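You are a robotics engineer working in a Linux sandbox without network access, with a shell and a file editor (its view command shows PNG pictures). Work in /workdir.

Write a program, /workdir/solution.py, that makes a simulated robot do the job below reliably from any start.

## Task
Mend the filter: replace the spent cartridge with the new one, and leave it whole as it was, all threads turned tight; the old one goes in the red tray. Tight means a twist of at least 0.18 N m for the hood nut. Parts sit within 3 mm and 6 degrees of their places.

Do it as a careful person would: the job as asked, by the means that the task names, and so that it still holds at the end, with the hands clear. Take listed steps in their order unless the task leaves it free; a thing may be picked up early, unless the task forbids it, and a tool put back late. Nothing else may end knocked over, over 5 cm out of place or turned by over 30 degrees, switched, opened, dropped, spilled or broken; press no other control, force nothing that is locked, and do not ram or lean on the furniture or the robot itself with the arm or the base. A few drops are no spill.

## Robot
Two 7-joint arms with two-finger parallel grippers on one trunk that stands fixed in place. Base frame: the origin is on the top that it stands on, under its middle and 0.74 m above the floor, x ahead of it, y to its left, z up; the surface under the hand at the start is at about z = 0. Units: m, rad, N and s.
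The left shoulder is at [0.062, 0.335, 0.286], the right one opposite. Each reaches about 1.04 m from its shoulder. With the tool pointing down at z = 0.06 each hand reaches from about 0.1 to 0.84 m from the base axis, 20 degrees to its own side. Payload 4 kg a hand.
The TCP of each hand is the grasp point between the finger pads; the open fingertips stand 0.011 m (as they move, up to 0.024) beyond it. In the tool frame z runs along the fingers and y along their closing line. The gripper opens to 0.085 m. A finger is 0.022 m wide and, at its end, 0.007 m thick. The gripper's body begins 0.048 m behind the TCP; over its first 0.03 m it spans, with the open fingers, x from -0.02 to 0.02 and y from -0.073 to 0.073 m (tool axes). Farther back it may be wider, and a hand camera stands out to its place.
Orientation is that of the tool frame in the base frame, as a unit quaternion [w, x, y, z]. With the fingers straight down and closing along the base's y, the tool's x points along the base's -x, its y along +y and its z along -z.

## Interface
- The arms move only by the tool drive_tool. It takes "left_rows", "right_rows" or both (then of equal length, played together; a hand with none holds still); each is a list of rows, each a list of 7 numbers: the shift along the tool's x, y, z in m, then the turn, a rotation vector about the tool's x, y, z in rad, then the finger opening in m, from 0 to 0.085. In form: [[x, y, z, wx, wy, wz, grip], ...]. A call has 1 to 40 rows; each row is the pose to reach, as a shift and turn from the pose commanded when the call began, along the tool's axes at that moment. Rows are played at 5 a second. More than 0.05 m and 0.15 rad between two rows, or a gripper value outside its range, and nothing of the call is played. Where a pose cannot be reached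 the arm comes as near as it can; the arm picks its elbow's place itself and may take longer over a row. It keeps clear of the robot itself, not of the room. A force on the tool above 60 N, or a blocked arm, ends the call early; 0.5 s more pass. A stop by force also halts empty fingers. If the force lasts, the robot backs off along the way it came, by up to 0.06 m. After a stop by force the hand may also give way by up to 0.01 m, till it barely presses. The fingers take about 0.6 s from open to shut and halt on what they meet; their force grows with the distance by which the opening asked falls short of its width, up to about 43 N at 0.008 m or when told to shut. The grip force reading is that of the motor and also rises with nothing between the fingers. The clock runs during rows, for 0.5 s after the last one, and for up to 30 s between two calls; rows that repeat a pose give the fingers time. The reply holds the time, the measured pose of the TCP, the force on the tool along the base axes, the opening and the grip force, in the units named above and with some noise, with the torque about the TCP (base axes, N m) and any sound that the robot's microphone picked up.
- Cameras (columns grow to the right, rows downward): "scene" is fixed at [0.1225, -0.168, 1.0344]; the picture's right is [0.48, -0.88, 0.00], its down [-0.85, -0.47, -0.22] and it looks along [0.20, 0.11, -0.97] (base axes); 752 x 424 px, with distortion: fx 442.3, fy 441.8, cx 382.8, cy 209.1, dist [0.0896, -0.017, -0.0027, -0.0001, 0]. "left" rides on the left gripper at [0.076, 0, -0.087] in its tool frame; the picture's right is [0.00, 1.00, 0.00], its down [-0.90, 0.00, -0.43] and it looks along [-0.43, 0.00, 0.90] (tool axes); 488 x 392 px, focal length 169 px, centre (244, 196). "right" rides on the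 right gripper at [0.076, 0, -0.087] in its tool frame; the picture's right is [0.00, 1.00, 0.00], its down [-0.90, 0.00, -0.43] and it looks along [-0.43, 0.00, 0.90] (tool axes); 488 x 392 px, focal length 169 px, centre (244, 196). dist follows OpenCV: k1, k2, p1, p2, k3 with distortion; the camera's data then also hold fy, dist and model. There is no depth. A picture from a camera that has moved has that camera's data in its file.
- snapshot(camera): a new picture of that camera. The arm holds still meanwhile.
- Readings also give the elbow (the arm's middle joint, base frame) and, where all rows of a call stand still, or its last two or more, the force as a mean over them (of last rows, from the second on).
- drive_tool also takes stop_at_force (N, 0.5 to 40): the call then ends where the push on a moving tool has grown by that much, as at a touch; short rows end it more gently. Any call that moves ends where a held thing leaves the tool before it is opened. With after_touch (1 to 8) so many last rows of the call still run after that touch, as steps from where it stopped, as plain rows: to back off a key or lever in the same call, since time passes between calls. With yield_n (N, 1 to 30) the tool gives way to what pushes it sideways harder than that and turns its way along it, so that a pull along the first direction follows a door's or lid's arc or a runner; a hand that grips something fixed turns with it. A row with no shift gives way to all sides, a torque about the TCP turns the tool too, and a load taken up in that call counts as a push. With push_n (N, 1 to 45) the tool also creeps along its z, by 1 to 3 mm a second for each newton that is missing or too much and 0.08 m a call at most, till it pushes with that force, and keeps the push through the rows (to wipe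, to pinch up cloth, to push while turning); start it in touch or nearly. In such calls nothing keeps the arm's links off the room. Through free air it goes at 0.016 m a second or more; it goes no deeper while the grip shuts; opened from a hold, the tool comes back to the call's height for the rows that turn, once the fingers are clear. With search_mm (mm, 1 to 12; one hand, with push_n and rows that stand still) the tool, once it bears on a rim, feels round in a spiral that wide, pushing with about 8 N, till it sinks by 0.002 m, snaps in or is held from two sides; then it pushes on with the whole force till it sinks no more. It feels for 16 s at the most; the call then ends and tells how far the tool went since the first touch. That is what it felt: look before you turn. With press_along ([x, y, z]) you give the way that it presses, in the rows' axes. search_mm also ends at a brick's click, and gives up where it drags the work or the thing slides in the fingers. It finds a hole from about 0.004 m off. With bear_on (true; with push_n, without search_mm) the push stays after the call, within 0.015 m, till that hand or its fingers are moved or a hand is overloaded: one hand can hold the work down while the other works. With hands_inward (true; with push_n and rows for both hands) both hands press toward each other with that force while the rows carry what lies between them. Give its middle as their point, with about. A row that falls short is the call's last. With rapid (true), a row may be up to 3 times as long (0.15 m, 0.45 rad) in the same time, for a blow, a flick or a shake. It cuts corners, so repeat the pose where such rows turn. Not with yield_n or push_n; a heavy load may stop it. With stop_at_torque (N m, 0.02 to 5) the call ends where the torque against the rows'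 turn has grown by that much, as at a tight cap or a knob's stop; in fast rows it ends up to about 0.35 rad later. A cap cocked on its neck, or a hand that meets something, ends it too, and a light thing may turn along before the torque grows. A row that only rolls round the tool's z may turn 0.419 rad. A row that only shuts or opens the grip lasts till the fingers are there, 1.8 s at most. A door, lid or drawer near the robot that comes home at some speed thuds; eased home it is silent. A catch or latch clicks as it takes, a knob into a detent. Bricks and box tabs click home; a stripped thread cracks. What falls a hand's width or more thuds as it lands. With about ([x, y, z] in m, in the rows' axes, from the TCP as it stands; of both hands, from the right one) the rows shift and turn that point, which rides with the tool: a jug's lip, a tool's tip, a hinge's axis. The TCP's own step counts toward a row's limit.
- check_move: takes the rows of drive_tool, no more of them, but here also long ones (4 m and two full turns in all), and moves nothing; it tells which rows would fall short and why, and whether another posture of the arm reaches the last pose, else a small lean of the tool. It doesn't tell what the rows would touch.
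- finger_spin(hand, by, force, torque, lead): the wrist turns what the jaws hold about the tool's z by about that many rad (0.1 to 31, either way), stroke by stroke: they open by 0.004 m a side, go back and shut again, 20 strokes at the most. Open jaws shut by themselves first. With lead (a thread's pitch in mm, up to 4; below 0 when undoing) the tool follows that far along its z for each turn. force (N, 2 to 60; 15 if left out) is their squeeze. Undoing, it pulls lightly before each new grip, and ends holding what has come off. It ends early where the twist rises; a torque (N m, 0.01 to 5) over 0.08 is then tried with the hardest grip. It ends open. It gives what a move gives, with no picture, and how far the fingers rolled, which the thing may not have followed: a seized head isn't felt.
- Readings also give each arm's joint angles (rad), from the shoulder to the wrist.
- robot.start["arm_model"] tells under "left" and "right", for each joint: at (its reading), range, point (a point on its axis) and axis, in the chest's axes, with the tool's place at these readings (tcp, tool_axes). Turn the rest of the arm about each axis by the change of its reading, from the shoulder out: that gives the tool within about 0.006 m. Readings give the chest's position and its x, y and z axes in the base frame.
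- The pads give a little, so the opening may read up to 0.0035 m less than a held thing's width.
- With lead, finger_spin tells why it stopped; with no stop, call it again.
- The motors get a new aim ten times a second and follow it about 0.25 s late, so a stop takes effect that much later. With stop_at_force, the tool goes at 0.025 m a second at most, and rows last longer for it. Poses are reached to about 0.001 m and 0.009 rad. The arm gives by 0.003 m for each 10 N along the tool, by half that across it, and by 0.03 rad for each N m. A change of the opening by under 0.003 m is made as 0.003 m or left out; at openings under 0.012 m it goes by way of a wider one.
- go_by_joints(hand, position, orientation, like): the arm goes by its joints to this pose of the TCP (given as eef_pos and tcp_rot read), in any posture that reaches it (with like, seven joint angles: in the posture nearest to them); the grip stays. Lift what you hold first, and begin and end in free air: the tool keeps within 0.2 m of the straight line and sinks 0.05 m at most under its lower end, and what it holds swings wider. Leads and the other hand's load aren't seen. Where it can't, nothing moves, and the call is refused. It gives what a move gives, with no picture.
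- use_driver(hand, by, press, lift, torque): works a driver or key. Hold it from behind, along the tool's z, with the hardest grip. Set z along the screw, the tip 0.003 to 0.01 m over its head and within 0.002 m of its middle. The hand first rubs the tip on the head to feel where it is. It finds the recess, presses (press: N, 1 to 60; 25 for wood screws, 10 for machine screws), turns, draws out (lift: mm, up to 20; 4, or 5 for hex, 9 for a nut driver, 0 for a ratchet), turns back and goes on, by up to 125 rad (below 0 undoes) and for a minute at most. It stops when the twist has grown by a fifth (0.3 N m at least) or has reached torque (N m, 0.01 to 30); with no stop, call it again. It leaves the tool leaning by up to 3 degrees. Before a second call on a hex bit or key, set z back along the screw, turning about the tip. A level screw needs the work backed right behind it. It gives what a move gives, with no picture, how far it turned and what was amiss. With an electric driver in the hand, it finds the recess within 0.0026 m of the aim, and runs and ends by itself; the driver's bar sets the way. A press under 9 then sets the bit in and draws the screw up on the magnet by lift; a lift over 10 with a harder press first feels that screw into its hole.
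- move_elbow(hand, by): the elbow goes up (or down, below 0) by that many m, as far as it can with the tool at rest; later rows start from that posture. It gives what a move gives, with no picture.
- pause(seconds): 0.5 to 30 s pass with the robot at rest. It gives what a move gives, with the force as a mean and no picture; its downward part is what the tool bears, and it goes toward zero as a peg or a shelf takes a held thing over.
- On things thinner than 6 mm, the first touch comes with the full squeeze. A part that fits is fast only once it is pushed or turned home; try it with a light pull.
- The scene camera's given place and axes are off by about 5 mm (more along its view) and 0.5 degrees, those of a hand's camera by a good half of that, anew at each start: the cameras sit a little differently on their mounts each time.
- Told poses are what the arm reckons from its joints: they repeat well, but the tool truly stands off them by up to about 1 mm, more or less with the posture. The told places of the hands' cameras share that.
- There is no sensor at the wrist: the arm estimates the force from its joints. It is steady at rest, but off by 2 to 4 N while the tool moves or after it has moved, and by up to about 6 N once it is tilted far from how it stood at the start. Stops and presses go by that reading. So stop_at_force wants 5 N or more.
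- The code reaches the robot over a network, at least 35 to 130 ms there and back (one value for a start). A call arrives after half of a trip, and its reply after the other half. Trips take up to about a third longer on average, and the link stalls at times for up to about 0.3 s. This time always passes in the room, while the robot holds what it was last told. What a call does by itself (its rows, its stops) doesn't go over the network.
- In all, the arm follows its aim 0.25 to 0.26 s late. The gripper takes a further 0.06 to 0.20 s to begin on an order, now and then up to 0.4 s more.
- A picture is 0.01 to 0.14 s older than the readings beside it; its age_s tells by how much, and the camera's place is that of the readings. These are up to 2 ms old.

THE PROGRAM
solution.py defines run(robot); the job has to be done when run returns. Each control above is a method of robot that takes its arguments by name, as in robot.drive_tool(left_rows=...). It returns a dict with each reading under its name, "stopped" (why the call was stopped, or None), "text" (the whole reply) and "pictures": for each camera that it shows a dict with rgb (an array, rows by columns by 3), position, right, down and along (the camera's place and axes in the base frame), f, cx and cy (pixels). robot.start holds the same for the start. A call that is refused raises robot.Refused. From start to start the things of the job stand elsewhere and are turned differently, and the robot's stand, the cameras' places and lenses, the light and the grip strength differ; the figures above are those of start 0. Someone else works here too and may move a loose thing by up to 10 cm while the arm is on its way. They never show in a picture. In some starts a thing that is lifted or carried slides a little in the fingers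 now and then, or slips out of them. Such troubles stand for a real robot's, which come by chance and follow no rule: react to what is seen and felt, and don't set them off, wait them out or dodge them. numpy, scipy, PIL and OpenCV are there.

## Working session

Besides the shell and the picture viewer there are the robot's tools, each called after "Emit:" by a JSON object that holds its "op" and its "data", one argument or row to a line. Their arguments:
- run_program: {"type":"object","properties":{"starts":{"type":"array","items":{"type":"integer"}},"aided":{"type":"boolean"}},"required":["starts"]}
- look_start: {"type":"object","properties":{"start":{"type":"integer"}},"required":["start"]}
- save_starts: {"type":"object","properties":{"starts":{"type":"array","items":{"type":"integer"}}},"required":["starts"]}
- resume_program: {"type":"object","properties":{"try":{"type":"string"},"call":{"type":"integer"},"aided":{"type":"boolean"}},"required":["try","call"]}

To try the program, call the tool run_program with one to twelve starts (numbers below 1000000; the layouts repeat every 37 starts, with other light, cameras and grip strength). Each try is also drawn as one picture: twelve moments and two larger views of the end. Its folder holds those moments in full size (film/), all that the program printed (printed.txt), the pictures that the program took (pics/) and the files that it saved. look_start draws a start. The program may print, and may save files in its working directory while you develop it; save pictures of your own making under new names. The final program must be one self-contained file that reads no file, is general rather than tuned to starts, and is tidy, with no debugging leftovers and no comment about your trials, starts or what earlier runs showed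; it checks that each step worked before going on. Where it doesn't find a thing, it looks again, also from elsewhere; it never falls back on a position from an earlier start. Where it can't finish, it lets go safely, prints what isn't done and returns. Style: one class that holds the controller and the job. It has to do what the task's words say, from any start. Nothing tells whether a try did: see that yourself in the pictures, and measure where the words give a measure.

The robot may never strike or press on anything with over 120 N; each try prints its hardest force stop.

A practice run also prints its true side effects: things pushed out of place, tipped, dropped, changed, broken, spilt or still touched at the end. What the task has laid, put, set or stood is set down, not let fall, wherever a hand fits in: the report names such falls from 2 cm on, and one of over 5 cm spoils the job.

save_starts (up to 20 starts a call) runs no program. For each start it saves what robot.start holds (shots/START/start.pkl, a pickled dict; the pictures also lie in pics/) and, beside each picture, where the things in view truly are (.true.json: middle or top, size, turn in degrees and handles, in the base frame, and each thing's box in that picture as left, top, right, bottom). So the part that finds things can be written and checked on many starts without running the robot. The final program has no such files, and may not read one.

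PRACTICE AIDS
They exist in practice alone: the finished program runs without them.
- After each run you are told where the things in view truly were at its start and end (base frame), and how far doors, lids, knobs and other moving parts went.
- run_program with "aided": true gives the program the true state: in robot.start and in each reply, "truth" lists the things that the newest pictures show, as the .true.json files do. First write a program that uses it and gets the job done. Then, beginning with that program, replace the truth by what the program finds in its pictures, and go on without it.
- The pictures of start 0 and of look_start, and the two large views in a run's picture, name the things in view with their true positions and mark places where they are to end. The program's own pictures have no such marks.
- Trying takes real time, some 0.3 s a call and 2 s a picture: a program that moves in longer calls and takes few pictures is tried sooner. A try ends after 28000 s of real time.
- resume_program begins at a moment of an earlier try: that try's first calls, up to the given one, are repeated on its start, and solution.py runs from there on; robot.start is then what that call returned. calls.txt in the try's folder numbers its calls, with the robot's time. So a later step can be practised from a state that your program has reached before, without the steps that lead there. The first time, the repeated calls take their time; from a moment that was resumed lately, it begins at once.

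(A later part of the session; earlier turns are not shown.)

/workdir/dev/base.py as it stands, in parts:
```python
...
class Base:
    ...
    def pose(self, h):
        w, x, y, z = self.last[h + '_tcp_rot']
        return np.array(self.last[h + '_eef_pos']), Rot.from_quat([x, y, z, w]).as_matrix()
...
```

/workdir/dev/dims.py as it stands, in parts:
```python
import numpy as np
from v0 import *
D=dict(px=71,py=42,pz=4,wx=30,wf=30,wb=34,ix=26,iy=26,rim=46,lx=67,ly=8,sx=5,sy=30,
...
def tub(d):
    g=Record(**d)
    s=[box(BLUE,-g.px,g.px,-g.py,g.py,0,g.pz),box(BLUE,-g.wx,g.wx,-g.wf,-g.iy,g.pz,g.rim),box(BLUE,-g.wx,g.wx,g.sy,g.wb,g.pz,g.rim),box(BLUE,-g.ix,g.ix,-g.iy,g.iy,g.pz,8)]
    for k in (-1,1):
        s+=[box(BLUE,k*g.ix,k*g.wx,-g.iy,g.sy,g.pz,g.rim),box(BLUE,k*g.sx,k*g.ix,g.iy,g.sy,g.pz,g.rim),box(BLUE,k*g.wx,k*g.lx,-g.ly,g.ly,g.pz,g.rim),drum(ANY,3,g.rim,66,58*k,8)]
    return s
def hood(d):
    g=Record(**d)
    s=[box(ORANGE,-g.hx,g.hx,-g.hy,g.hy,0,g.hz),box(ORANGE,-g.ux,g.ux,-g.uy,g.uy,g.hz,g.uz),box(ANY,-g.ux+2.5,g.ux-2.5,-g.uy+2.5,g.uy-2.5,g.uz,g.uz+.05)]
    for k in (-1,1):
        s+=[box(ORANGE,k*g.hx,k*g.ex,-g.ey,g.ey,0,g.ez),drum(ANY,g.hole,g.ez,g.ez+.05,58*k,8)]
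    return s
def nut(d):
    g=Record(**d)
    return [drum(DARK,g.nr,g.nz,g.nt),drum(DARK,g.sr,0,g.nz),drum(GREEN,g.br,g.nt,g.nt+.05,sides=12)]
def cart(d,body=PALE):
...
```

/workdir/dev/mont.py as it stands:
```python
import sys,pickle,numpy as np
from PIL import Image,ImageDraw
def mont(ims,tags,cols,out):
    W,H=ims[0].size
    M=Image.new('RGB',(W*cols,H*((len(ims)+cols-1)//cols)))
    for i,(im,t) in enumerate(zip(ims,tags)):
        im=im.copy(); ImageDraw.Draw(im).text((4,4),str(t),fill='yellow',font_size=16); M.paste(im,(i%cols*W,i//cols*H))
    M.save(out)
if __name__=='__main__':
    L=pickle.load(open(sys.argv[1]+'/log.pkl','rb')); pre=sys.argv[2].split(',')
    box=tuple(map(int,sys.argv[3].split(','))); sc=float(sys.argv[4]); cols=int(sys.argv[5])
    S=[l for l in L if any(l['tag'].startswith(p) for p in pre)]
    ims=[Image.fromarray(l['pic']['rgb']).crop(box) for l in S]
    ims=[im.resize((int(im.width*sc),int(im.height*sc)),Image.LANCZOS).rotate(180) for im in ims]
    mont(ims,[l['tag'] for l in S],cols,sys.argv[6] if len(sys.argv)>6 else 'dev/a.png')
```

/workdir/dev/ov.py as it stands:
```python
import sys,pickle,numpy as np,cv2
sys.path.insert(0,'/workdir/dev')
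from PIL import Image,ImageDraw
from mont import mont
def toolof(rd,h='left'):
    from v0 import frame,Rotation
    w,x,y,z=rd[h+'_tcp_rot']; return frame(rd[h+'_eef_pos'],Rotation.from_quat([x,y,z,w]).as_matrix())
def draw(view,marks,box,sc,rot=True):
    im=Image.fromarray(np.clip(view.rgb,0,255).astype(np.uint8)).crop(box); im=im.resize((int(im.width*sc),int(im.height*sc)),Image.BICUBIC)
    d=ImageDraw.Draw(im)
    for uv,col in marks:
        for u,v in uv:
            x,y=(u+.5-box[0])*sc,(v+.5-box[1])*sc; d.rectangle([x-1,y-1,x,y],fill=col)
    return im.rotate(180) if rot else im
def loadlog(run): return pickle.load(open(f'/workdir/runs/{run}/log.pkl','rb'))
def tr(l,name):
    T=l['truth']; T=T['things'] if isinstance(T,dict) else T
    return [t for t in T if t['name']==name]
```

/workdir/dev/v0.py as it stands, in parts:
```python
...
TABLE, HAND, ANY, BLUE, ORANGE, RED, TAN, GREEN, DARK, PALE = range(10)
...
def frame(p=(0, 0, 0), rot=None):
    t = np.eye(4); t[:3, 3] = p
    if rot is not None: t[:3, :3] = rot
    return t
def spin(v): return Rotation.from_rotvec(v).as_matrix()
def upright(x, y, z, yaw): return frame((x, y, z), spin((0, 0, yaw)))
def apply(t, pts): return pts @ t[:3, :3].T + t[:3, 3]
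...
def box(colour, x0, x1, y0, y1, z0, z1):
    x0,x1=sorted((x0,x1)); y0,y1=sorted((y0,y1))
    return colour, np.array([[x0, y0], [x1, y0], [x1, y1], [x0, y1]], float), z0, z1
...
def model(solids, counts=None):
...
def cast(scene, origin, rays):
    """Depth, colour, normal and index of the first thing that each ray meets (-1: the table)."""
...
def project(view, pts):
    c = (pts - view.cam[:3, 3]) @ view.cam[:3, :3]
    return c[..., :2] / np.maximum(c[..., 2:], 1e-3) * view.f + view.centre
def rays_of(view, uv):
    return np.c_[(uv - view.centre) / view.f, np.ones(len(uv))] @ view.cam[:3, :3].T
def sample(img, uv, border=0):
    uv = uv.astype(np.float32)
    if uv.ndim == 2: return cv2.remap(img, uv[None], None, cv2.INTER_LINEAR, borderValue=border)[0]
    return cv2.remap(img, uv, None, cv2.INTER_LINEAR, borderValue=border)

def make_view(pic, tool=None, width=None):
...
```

View /workdir/dev/a.png

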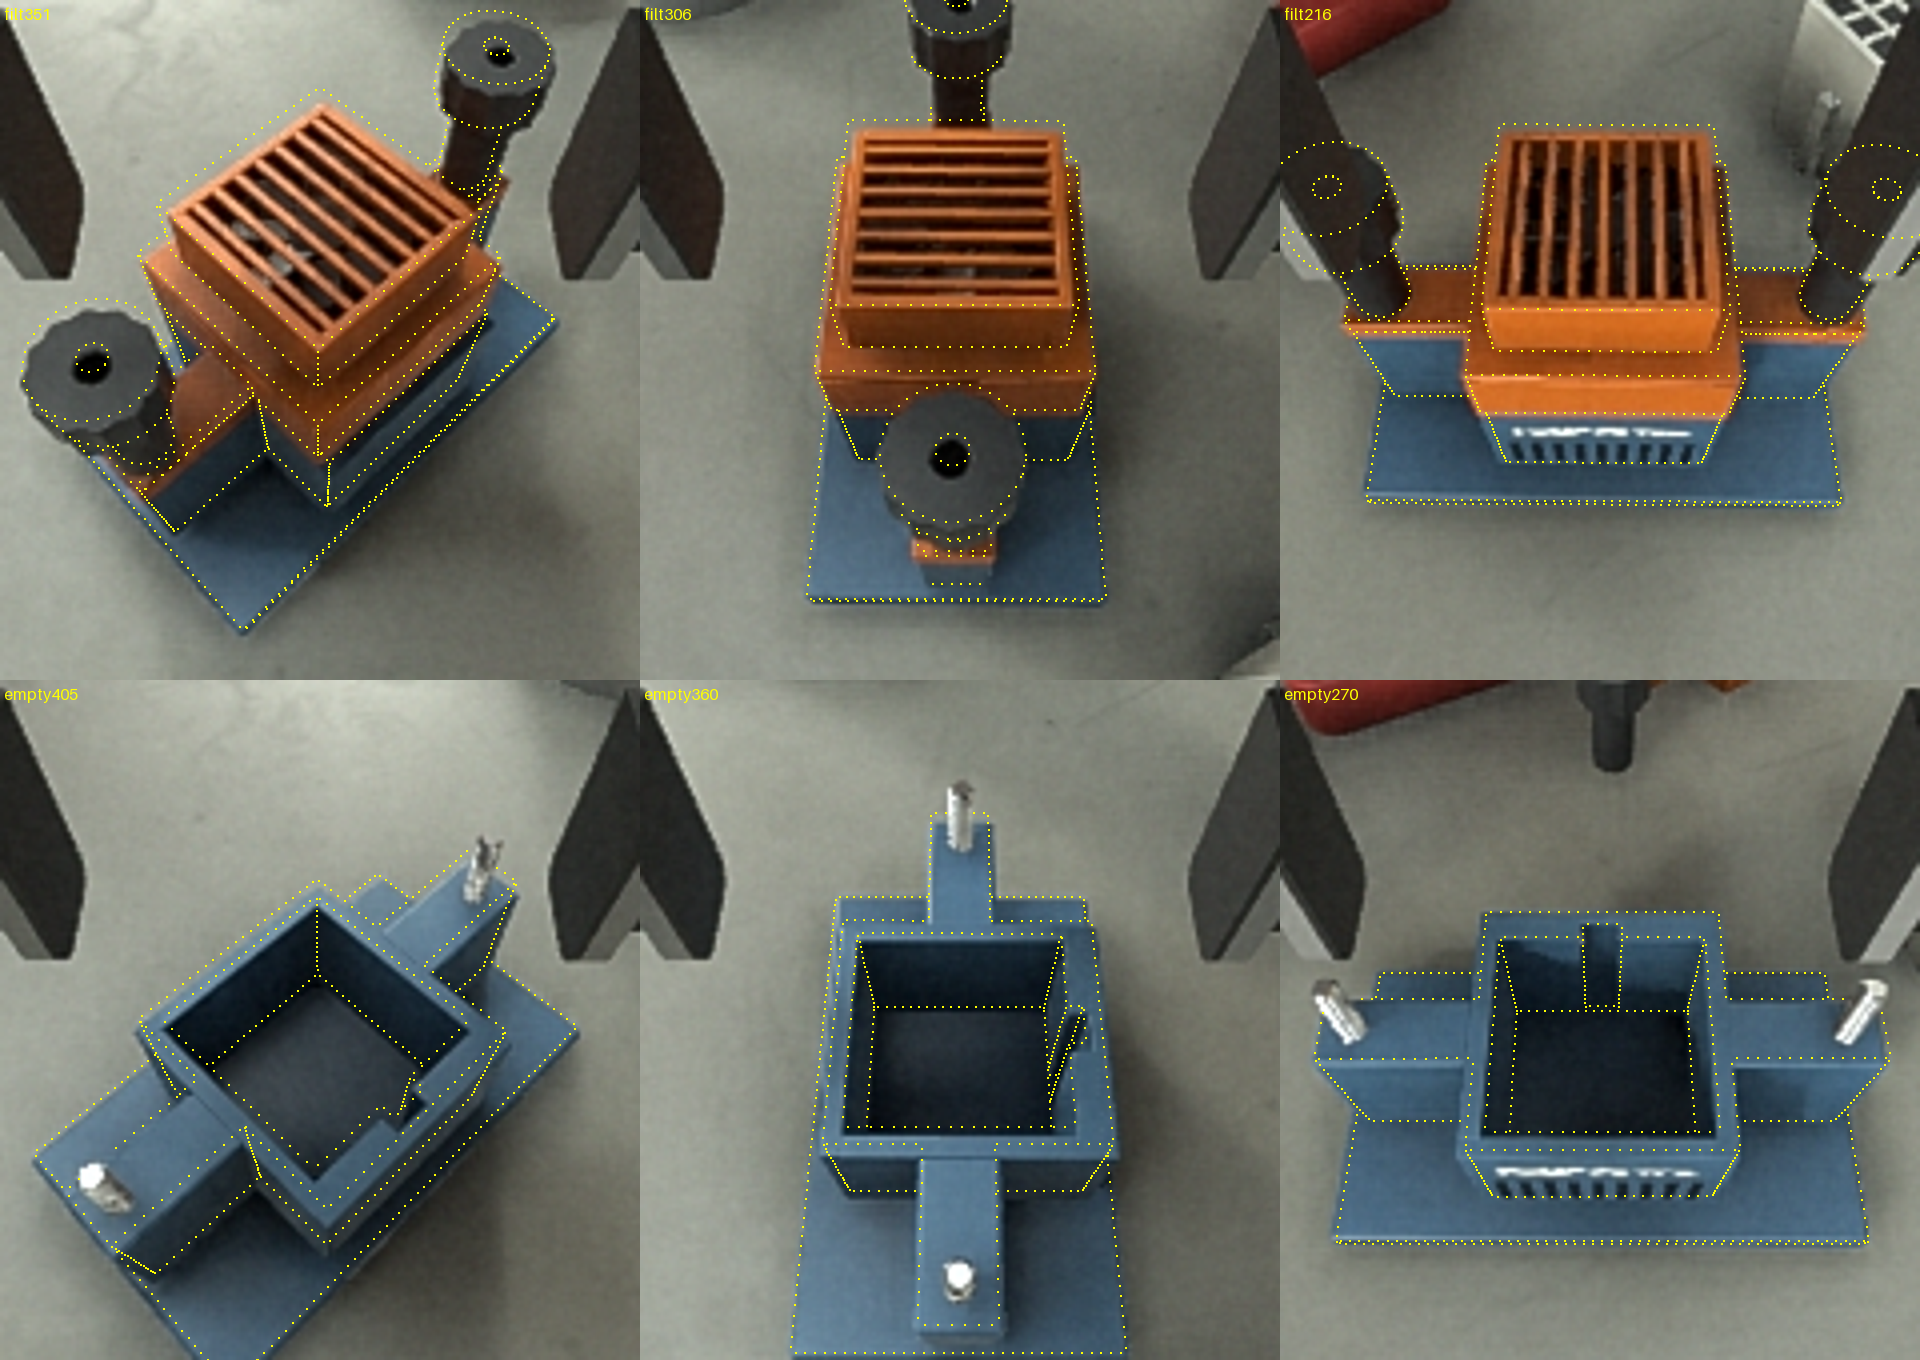

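```bash
cd /workdir/dev; cat >> dims.py <<'E'
def tray():
    s=[box(RED,-60,60,-50,50,0,4)]
    for k in (-1,1): s+=[box(RED,k*61,k*65,-48,48,0,25),box(RED,-58,58,k*51,k*55,0,25)]
    return s
E
cat >> ov.py <<'E'
import json
def shot(s):
    st=pickle.load(open(f'/workdir/shots/{s}/start.pkl','rb'))
    T=json.load(open(f'/workdir/shots/{s}/pics/000_scene.true.json'))['things']
    return st,T
def posed(t):
    from v0 import upright,frame
    c=t.get('centre',t.get('top')); z=t.get('foot_top_z',[0])[0]
    P=upright(c[0],c[1],z,np.radians(t['yaw']))
    if 'cartridge' in t['name']: P=P@frame((0,-.002,0))
    return P
E
cat > t2.py <<'E'
from ov import *
from dims import *
M={'filter tub':model(tub(D)),'fan hood':model(hood(D)),'hood nut':model(nut(D)),'new cartridge':model(cart(D)),'red tray':model(tray())}
import collections
S=collections.defaultdict(list)
def feats(v):
    l=np.log(cv2.GaussianBlur(v.rgb,(0,0),0.6)+8)
    F=np.dstack([l[...,0]-l[...,1],l[...,2]-l[...,1],l.mean(2)])
    f=F[::4,::4].reshape(-1,3); k=(np.abs(f[:,:2])<.3).all(1)&(f[:,2]>np.log(75))&(f[:,2]<np.log(190))
    ref=np.median(f[k],0)
    return F-ref,ref
for s in range(37):
    st,T=shot(s)
    sc=[(M[t['name']],posed(t)) for t in T if t['name'] in M]
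    for cam in('scene','left','right'):
        v=make_view(st['pictures'][cam]); F,ref=feats(v)
        h,w=F.shape[:2]
        if cam!='scene': h=190
        uu=project(v,np.array([t[:3,3] for m,t in sc]))
        lab=np.full((h,w),255,np.uint8)
        for (m,t),u in zip(sc,uu):
            x0,x1,y0,y1=[int(a) for a in(max(0,u[0]-45),min(w,u[0]+45),max(0,u[1]-45),min(h,u[1]+45))]
            if x1<=x0 or y1<=y0: continue
            g=np.stack(np.meshgrid(np.arange(x0,x1),np.arange(y0,y1)),-1).reshape(-1,2)
            lab[y0:y1,x0:x1]=cast(sc,v.cam[:3,3],rays_of(v,g))[1].reshape(y1-y0,x1-x0)
        for c in (TABLE,BLUE,ORANGE,RED,DARK,PALE):
            m=cv2.erode((lab==c).astype(np.uint8),np.ones((4,4)))>0
            if m.sum()>15: S[c].append((s,cam,*np.median(F[:h][m],0),*np.percentile(F[:h][m][:,2],[10,90])))
        S['ref'].append((s,cam,*ref,0,0))
for c,v in S.items():
    a=np.array([x[2:] for x in v]); print(c,len(a)); print(np.round(np.percentile(a,[2,10,50,90,98],axis=0).T,2))
for run,tags,nm in(('008_start0',['open180','oldleft'],'spent cartridge'),):
    for l in loadlog(run):
        if l['tag'] in tags:
            v=make_view(l['pic']); F,ref=feats(v); t=tr(l,nm)[0]; 
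            P=apply(posed(t),np.array([[x,y,.056] for x in np.linspace(-.023,.023,20) for y in np.linspace(-.023,.023,20)]))
            print(np.percentile(sample(F,project(v,P)),[5,25,50,75,95],axis=0).T.round(2))
l=[l for l in loadlog('004_start0') if l['tag']=='cart335'][0]; v=make_view(l['pic']); F,ref=feats(v)
P=apply(posed(tr(l,'new cartridge')[0]),np.array([[x,-.025,z] for x in np.linspace(-.018,.018,20) for z in np.linspace(.042,.05,6)]))
print(np.percentile(sample(F,project(v,P)),[5,25,50,75,95],axis=0).T.round(2))
E
python3 t2.py
```

```text
0 110
[[-0.01 -0.   -0.    0.    0.01]
 [-0.01 -0.01 -0.    0.01  0.01]
 [-0.14 -0.09 -0.01  0.1   0.16]
 [-0.44 -0.32 -0.18 -0.07 -0.03]
 [-0.02  0.01  0.09  0.22  0.48]]
3 98
[[-0.3  -0.28 -0.22 -0.15 -0.07]
 [ 0.14  0.18  0.23  0.26  0.28]
 [-0.97 -0.81 -0.53 -0.33 -0.25]
 [-1.49 -1.42 -0.96 -0.61 -0.52]
 [-0.57 -0.43 -0.29 -0.05  0.13]]
4 91
[[ 0.4   0.46  0.57  0.63  0.64]
 [-0.69 -0.63 -0.42 -0.23 -0.16]
 [-1.   -0.81 -0.54 -0.39 -0.29]
 [-1.33 -1.19 -0.89 -0.61 -0.53]
 [-0.71 -0.39 -0.25 -0.03  0.07]]
5 91
[[ 0.57  0.67  0.87  1.01  1.03]
 [-0.05 -0.04 -0.01  0.02  0.02]
 [-0.77 -0.65 -0.49 -0.25 -0.14]
 [-1.26 -1.08 -0.76 -0.62 -0.54]
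 [-0.64 -0.56 -0.4  -0.16 -0.05]]
8 99
[[-0.03 -0.02 -0.    0.06  0.16]
 [-0.    0.01  0.05  0.06  0.08]
 [-1.24 -0.91 -0.64 -0.28 -0.07]
 [-1.62 -1.48 -1.19 -0.7  -0.58]
 [-0.77 -0.62 -0.2   0.24  0.37]]
9 83
[[-0.02 -0.01  0.01  0.02  0.04]
 [-0.04 -0.03 -0.01  0.02  0.05]
 [-0.48 -0.37 -0.11  0.22  0.35]
 [-0.93 -0.62 -0.34  0.03  0.26]
 [-0.3  -0.17  0.11  0.41  0.5 ]]
ref 111
[[-0.1  -0.08 -0.04  0.    0.02]
 [-0.12 -0.08 -0.04 -0.01  0.01]
 [ 4.75  4.81  4.92  5.05  5.1 ]
 [ 0.    0.    0.    0.    0.  ]
 [ 0.    0.    0.    0.    0.  ]]
[[ 0.09  0.11  0.14  0.16  0.18]
 [-0.33 -0.3  -0.27 -0.22 -0.16]
 [-0.39 -0.3  -0.22 -0.13  0.02]]
[[ 0.1   0.12  0.15  0.17  0.22]
 [-0.34 -0.31 -0.28 -0.23 -0.19]
 [-0.33 -0.25 -0.19 -0.13 -0.06]]
[[-0.31 -0.22 -0.18 -0.13 -0.1 ]
 [-0.29 -0.22 -0.16 -0.13 -0.1 ]
 [-0.61 -0.48 -0.24 -0.09  0.03]]
```

```bash
cd /workdir/dev; cat > v1.py <<'E'
from types import SimpleNamespace as Record
import cv2, numpy as np
from scipy.spatial.transform import Rotation
from v0 import frame,spin,upright,apply,heading,box,drum,model,sample

TABLE, HAND, ANY, BLUE, ORANGE, RED, TAN, GREEN, DARK, PALE, BLACK = range(11)
MM = 1e-3
TINT = np.array([(0, 0, 0), (0, 0, -1), (0, 0, 0), (-.22, .23, -.5), (.57, -.5, -.5), (.87, 0, -.5), (.15, -.28, -.2),
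                 (-.18, -.16, -.5), (0, .04, -.9), (0, 0, .1), (0, .04, -1.7)])
def ramp(x, a, b): return np.clip((x - a) / (b - a), 0, 1)

def fingertip(width):
    return 0.0243 - 0.0572 * (0.996 - np.sqrt(1 - (width / 0.1143 - 0.087) ** 2))
def gripper(width):
    w, tip = width / 2 / MM, fingertip(width) / MM
    s = [box(HAND, -22, 22, -60, 60, -80, -46)]
    for k in (-1, 1):
        s += [box(HAND, -12, 12, k * w, k * (w + 9), tip - 40, tip + 1), box(HAND, -15, 15, k * (w + 3), k * (w + 33), -60, tip - 36),
              box(HAND, -21, 21, k * max(w - 3, 4), k * (w + 19), -60, tip - 40), box(HAND, -21, 21, k * max(w - 14, 4), k * (w + 40), -70, tip - 54)]
    return model(s)

def cast(scene, origin, rays):
    with np.errstate(divide='ignore'):
        depth = np.where(rays[:, 2] < -1e-6, -origin[2] / rays[:, 2], 1e3)
    colour = np.full(len(rays), TABLE); index = np.full(len(rays), -1)
    normal = np.tile([0.0, 0, 1], (len(rays), 1))
    for i, thing in enumerate(scene):
        m, t = thing.model, thing.pose
        n = m.normals @ t[:3, :3].T
        slope = rays @ n.T
        slope[np.abs(slope) < 1e-9] = 1e-9
        reach = (m.offsets - n @ (origin - t[:3, 3])) / slope
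        entry = np.where(slope < 0, reach, -1.0)
        near = np.maximum.reduceat(entry, m.first, 1)
        far = np.minimum.reduceat(np.where(slope > 0, reach, 1e9), m.first, 1)
        near[(near >= far) | (near < 0)] = 1e9
        solid = near.argmin(1); d = near.min(1)
        hit = np.flatnonzero(d < depth)
        face = np.where(m.owner == solid[hit, None], entry[hit], -2).argmax(1)
        depth[hit], colour[hit], index[hit], normal[hit] = d[hit], m.colours[solid[hit]], i, n[face]
    return depth, colour, normal, index

def project(view, pts):
    c = (pts - view.pose[:3, 3]) @ view.pose[:3, :3]
    return c[..., :2] / np.maximum(c[..., 2:], 1e-3) * view.f + view.centre
def rays_of(view, uv):
    return np.c_[(uv - view.centre) / view.f, np.ones(len(uv))] @ view.pose[:3, :3].T

def make_view(pic, tool=None, width=None, mount=np.eye(4)):
    rgb = pic['rgb']; f = np.array([pic['f'], pic.get('fy') or pic['f']], float)
    centre = np.array([pic['cx'], pic['cy']]) - 0.5
    if pic.get('dist') is not None:
        k = np.array([[f[0], 0, centre[0]], [0, f[1], centre[1]], [0, 0, 1]])
        rgb = cv2.undistort(rgb, k, np.array(pic['dist'], float))
    rgb = rgb.astype(np.float32)
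    axes = Rotation.from_matrix(np.array([pic['right'], pic['down'], pic['along']]).T).as_matrix()
    told = frame(pic['position'], axes)
    l = np.log(cv2.GaussianBlur(rgb, (0, 0), 0.6) + 8)
    tint = np.dstack([l[..., 0] - l[..., 1], l[..., 2] - l[..., 1], l.mean(2)])
    grey = (np.abs(tint[..., :2]) < 0.3).all(2) & (tint[..., 2] > 4.3) & (tint[..., 2] < 5.25)
    tint -= np.median(tint[grey], 0)
    hand = [] if tool is None else [Record(model=gripper(width), pose=tool)]
    return Record(rgb=rgb, tint=tint, f=f, centre=centre, told=told, pose=told @ mount, hand=hand)

def outline(view, scene, thing):
    m, t = thing.model, thing.pose
    pts, tan = apply(t, m.points), m.tangents @ t[:3, :3].T
    eye = view.pose[:3, 3]
    uv = project(view, pts)
    d = project(view, pts + 1e-3 * tan) - uv
    length = np.linalg.norm(d, axis=1)
    z = (pts - eye) @ view.pose[:3, 2]
    h, w = view.rgb.shape[:2]
    scale = length * z / view.f[0] / 1e-3
    idx = np.flatnonzero((z > 0.02) & (scale > 0.3) & (uv > 4).all(1) & (uv < (w - 5, h - 5)).all(1))
    uv, z, n = uv[idx], z[idx], d[idx][:, ::-1] * (1, -1) / length[idx, None]
    ra, rb = rays_of(view, uv - 0.05 * n), rays_of(view, uv + 0.05 * n)
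    a, b = cast(scene + view.hand, eye, ra), cast(scene + view.hand, eye, rb)
    on = np.abs(np.minimum(a[0], b[0]) - z) < 0.0006
    ridge = ((a[2] * b[2]).sum(1) < 0.8) & (((b[2] - a[2]) * (rb * b[0][:, None] - ra * a[0][:, None])).sum(1) > 0)
    ok = on & ((a[1] != b[1]) | (np.abs(a[0] - b[0]) > 0.002) | ridge) & ~np.isin(a[1], (HAND, ANY)) & ~np.isin(b[1], (HAND, ANY))
    return Record(idx=idx[ok], uv=uv[ok], n=n[ok], a=a[1][ok], b=b[1][ok], w=np.minimum(scale[idx][ok], 1))

def match(view, e, reach):
    """How far across each edge point the picture's own edge lies, and how clear it is."""
    s = np.arange(-reach - 2, reach + 2.01, 0.5)
    line = e.uv[:, None] + s[:, None] * e.n[:, None]
    side = e.n[:, None, ::-1] * (1, -1)
    rgb = sum(sample(view.rgb, line + k * side) for k in (-1, 0, 1)) / 3
    tint = sample(view.tint, line)
    grad = np.linalg.norm(rgb[:, 2:] - rgb[:, :-2], axis=2) / 1.73
    step = tint[:, 8:] - tint[:, :-8]
    want = TINT[e.b] - TINT[e.a]
    hued = np.hypot(want[:, 0], want[:, 1]) > 0.1
    want[hued, 2] = 0
    gate = ramp((step * want[:, None]).sum(2) / ((want ** 2).sum(1)[:, None] + 1e-6), 0.1, 0.35)
    same = np.linalg.norm(want, axis=1) < 0.15
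    gate[same] = 0.6 * ramp(np.hypot(step[same, :, 0], step[same, :, 1]), 0.35, 0.15)
    g, left, right, s = grad[:, 3:-3], grad[:, 2:-4], grad[:, 4:-2], s[4:-4]
    clear = gate * g ** 2 / (g ** 2 + 36) * ((g >= left) & (g > right))
    k = (clear * np.sqrt(g) * np.exp(-(s / reach) ** 2)).argmax(1)
    r = np.arange(len(k))
    g, left, right = g[r, k], left[r, k], right[r, k]
    return s[k] + 0.25 * np.clip((right - left) / np.maximum(2 * g - left - right, 1e-3), -1, 1), clear[r, k]

def twist(step):
    return frame(step[:3], spin(step[3:]))

def fit(views, scene, movers, reaches=(5, 4, 3, 2, 2)):
    """Moves each group of things or cameras, as far as its spread allows, till the models' edges lie on the pictures' edges."""
    spread = np.concatenate([s for _, s in movers]) + 1e-7
    total = np.zeros(len(spread))
    things = [t for t in scene if any(t is m for group, _ in movers for m in group)]
    for reach in reaches:
        rows, gaps, weights, tally = [], [], [], {id(t): np.zeros(2) for t in things}
        for view in views:
            for thing in things:
                e = outline(view, scene, thing)
                if not len(e.idx): continue
                gap, clear = match(view, e, reach)
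                pts = apply(thing.pose, thing.model.points[e.idx])
                c = (pts - view.pose[:3, 3]) @ view.pose[:3, :3]
                nf = e.n * view.f
                pull = np.c_[nf, -(nf * c[:, :2]).sum(1) / c[:, 2]] / c[:, 2:] @ view.pose[:3, :3].T
                jac = np.zeros((len(pts), len(spread)))
                for i, (group, _) in enumerate(movers):
                    for member, anchor, sign in ((thing, group[0].pose, 1), (view, view.pose, -1)):
                        if any(member is m for m in group):
                            jac[:, 6 * i:6 * i + 6] = sign * np.c_[pull @ anchor[:3, :3], np.cross(pts - anchor[:3, 3], pull) @ anchor[:3, :3]]
                rows.append(jac); gaps.append(gap); weights.append(clear * e.w)
                tally[id(thing)] += (e.w * (clear > 0.2) * (np.abs(gap) < 1)).sum(), e.w.sum()
        if not rows: break
        jac, gap, weight = np.vstack(rows), np.concatenate(gaps), np.concatenate(weights)
        step = np.zeros(len(spread))
        for soft in np.geomspace(reach, 0.25 * reach, 6):
            w = weight / (1 + ((gap - jac @ step) / soft) ** 2) ** 2
            step = np.linalg.solve(jac.T @ (jac * w[:, None]) + np.diag(spread ** -2.0), jac.T @ (w * gap) - total / spread ** 2)
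        total += step
        for i, (group, _) in enumerate(movers):
            move = twist(step[6 * i:6 * i + 6])
            about = group[0].pose @ move @ np.linalg.inv(group[0].pose)
            for m in group:
                m.pose = about @ m.pose if hasattr(m, 'model') else m.pose @ move
    for t in things:
        t.seen, t.score = tally[id(t)][1], tally[id(t)][0] / max(tally[id(t)][1], 1)
E
sed -i 's/from v0 import \*/from v1 import */; s/drum(GREEN,g.br/drum(BLACK,g.br/' dims.py
cat > t3.py <<'E'
from ov import *
from dims import *
ims=[];tags=[]
for run,tg in(('004_start0',['filt216']),('009_start0',['newat','newover','hoodover','nutover']),('007_start0',['nut0open'])):
  for l in loadlog(run):
    if l['tag'] in tg:
        v=make_view(l['pic'],toolof(l['read']),l['read']['left_width'])
        g=np.stack(np.meshgrid(np.arange(488),np.arange(392)),-1).reshape(-1,2)
        m=(cast(v.hand,v.pose[:3,3],rays_of(v,g))[1]==HAND).reshape(392,488).astype(np.uint8)
        e=np.argwhere(m-cv2.erode(m,np.ones((3,3))))[:,::-1]
        ims.append(draw(v,[(e,'yellow')],(44,170,444,392),2.3)); tags.append(l['read']['left_width'])
mont(ims,tags,2,'a.png')
E
python3 t3.py
```

```text
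Traceback (most recent call last):
  File "/workdir/dev/t3.py", line 7, in <module>
    v=make_view(l['pic'],toolof(l['read']),l['read']['left_width'])
                         ~~~~~~^^^^^^^^^^^
  File "/workdir/dev/ov.py", line 7, in toolof
    w,x,y,z=rd[h+'_tcp_rot']; return frame(rd[h+'_eef_pos'],Rotation.from_quat([x,y,z,w]).as_matrix())
            ~~^^^^^^^^^^^^^^
KeyError: 'left_tcp_rot'
```

View /workdir/dev/a.png

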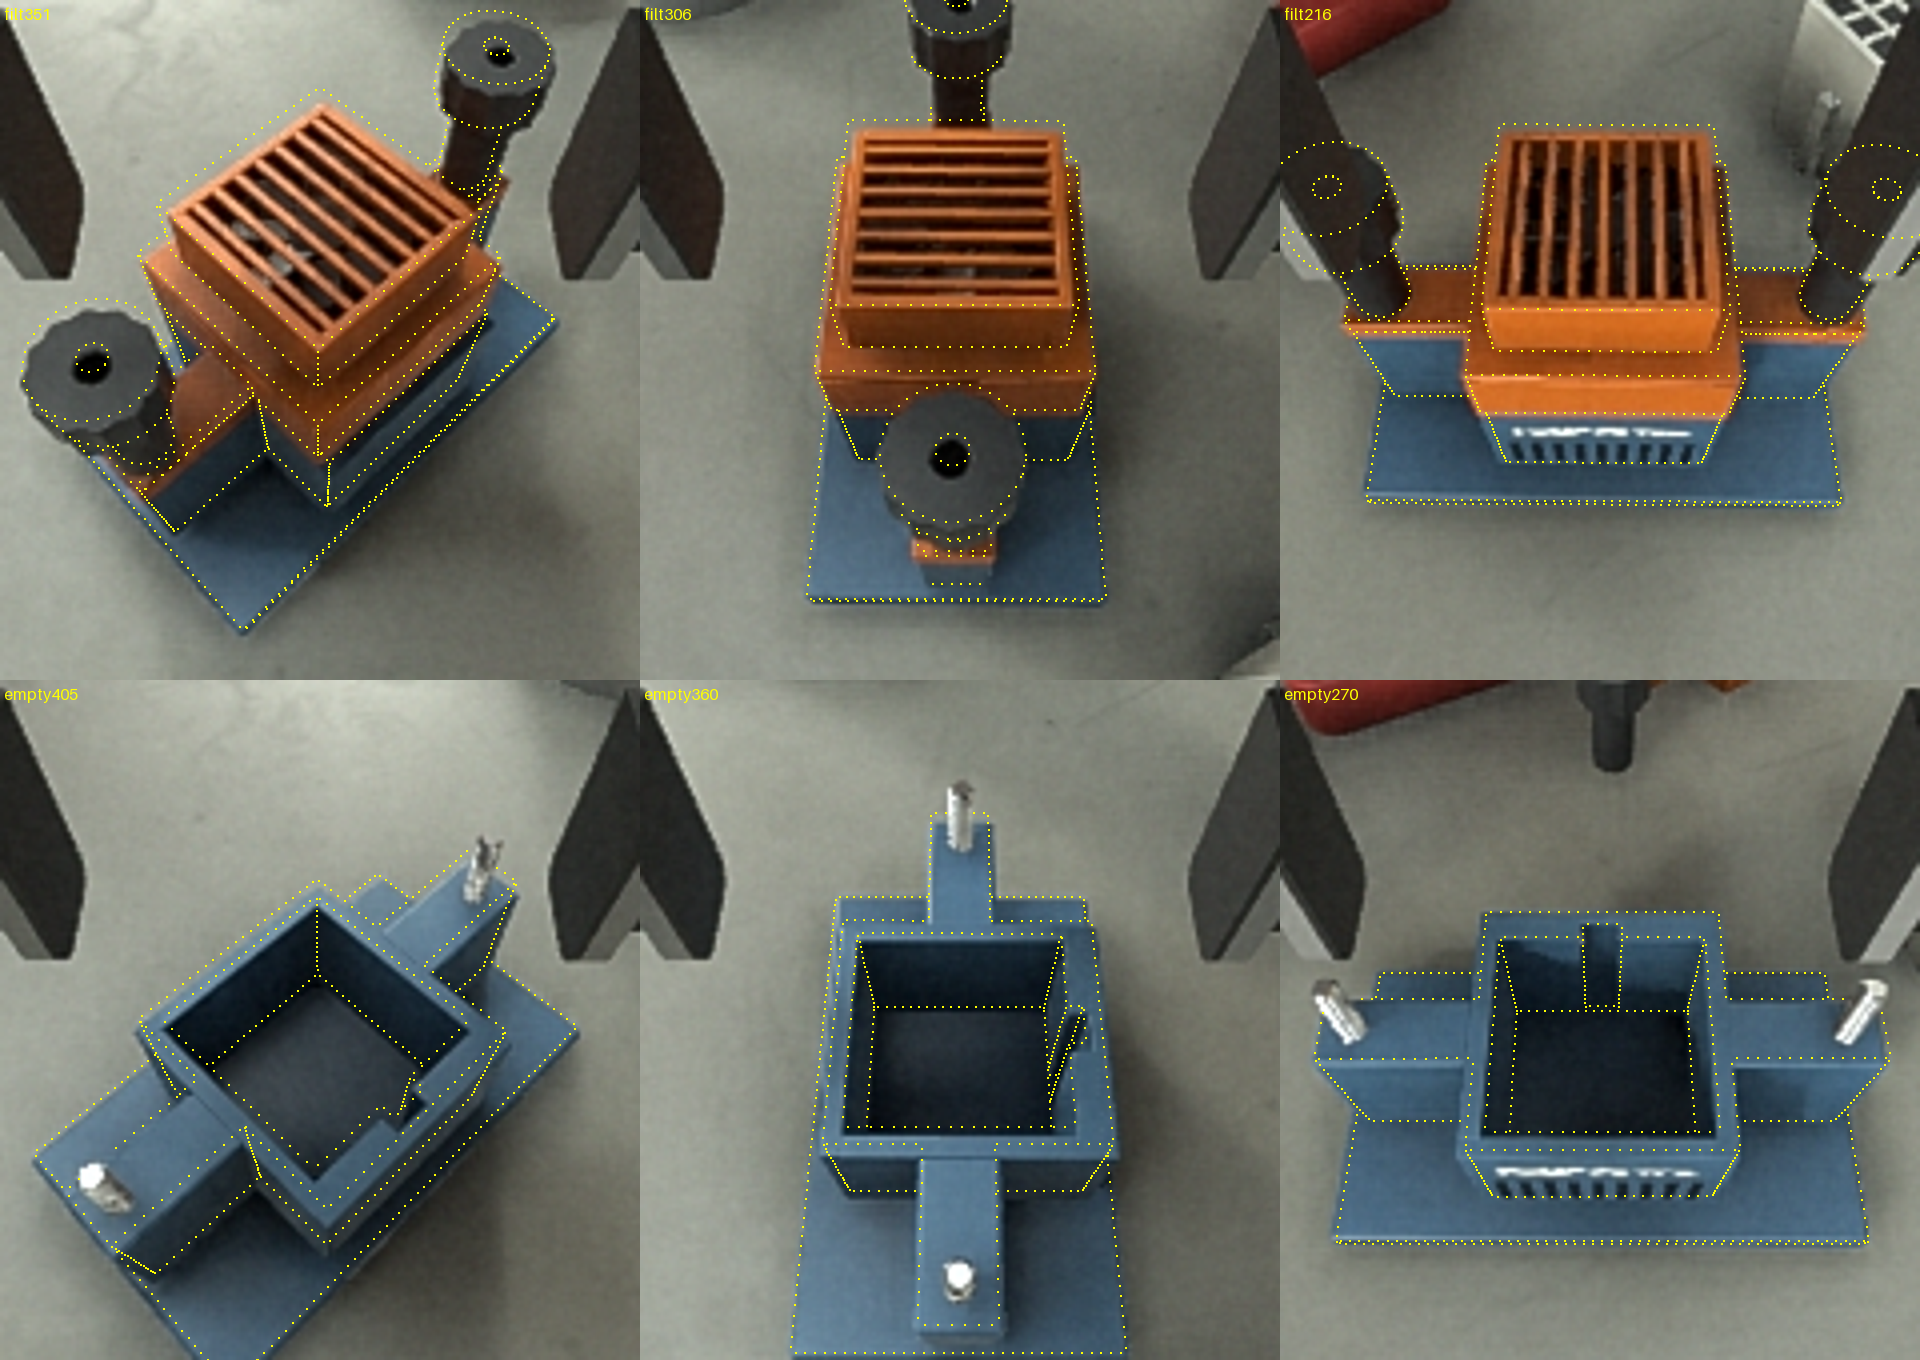

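```bash
cd /workdir/dev; python3 - <<'E'
from ov import *
from dims import *
print(loadlog('004_start0')[3]['read'])
A=[]
for s in range(37):
    st,T=shot(s)
    for h in('left','right'):
        v=make_view(st['pictures'][h]); m=np.linalg.inv(toolof(st,h))@v.told
        A.append([*m[:3,3],*Rotation.from_matrix(m[:3,:3]).as_rotvec()])
A=np.array(A); print(A[0::2].mean(0).round(5),A[0::2].std(0).round(5)); print(A[1::2].mean(0).round(5),A[1::2].std(0).round(5)); print(A[:6].round(4)); print(spin(A.mean(0)[3:]).round(4))
E
cat ../runs/009_start0/calls.txt | tail -30 | cut -c1-200; ls ../runs/009_start0 ../runs/009_start0/pics | head -40
```

```text
{'stopped': None, 'taken': ''}
[ 0.07633  0.      -0.08777 -0.34878 -0.34872  1.54275] [0.00065 0.00049 0.00027 0.00141 0.0012  0.00082]
[ 7.64500e-02 -4.00000e-05 -8.66100e-02 -3.48730e-01 -3.48760e-01
  1.54252e+00] [0.00053 0.00041 0.00014 0.00135 0.00126 0.001  ]
[[ 7.6000e-02  6.0000e-04 -8.8100e-02 -3.5030e-01 -3.4870e-01  1.5421e+00]
 [ 7.6100e-02 -5.0000e-04 -8.6700e-02 -3.5010e-01 -3.4860e-01  1.5420e+00]
 [ 7.6000e-02  5.0000e-04 -8.7800e-02 -3.4940e-01 -3.4930e-01  1.5427e+00]
 [ 7.6700e-02 -4.0000e-04 -8.6700e-02 -3.5000e-01 -3.4970e-01  1.5408e+00]
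 [ 7.7000e-02 -1.0000e-03 -8.7800e-02 -3.5080e-01 -3.4980e-01  1.5437e+00]
 [ 7.7100e-02  5.0000e-04 -8.6500e-02 -3.5150e-01 -3.4990e-01  1.5427e+00]]
[[-1.000e-04 -9.027e-01 -4.302e-01]
 [ 1.000e+00 -1.000e-04 -0.000e+00]
 [-0.000e+00 -4.302e-01  9.027e-01]]
181 329.7 s drive_tool
182 330.8 s drive_tool
183 330.9 s snapshot
184 332.9 s drive_tool
185 333.7 s drive_tool
186 335.7 s drive_tool
187 337.9 s drive_tool
188 338.0 s snapshot
189 339.2 s drive_tool
190 340.9 s drive_tool
191 341.7 s drive_tool
192 341.8 s snapshot
193 344.7 s drive_tool
194 344.8 s snapshot
195 346.1 s drive_tool
196 347.1 s drive_tool
197 347.2 s snapshot
198 348.8 s drive_tool
199 349.5 s drive_tool
200 351.3 s drive_tool
201 353.3 s drive_tool
202 353.4 s snapshot
203 354.5 s drive_tool
204 358.1 s drive_tool
205 358.9 s drive_tool
206 362.6 s drive_tool
207 363.4 s drive_tool
208 363.4 s snapshot
209 365.9 s drive_tool
210 365.9 s snapshot
../runs/009_start0:
calls.txt
film
film.png
log.pkl
pics
printed.txt
solution.py

../runs/009_start0/pics:
204_left.json
204_left.png
205_scene.json
205_scene.png
209_left.json
209_left.png
211_left.json
211_left.png
215_left.json
215_left.png
217_left.json
217_left.png
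220_left.json
220_left.png
223_left.json
223_left.png
228_left.json
228_left.png
232_left.json
232_left.png
234_left.json
234_left.png
238_left.json
238_left.png
243_left.json
243_left.png
249_left.json
249_left.png
252_left.json
252_left.png
```

```bash
cd /workdir/dev; cat >> ov.py <<'E'
def camtool(pic):
    from v1 import frame,Rotation,spin
    axes=Rotation.from_matrix(np.array([pic['right'],pic['down'],pic['along']]).T).as_matrix()
    return frame(pic['position'],axes)@np.linalg.inv(frame((.0763,0,-.0875),spin((-.3488,-.3487,1.5427))))
W=dict(newat=.075,newgrip=.05,newover=.05,newover2=.05,newin=.05,hoodgrip=.062,hoodover=.062,hoodin=.062,nutgrip=.024,nutover=.024,nutin=.024,nut0open=.045,nut1open=.045,oldat=.07,oldgrip=.05,oldup=.05,oldup2=.05,oldtray=.05,newleft=.07,oldleft=.07,nut0up=.024,nut1up=.024,nut0low=.024,nut1low=.024,hoodup=.062,hoodup2=.062)
E
sed -i "s/toolof(l\['read'\]),l\['read'\]\['left_width'\]/camtool(l['pic']),W.get(l['tag'],.085)/; s/tags.append(l\['read'\]\['left_width'\])/tags.append(l['tag'])/" t3.py; python3 t3.py
```

```text
(no output)
```

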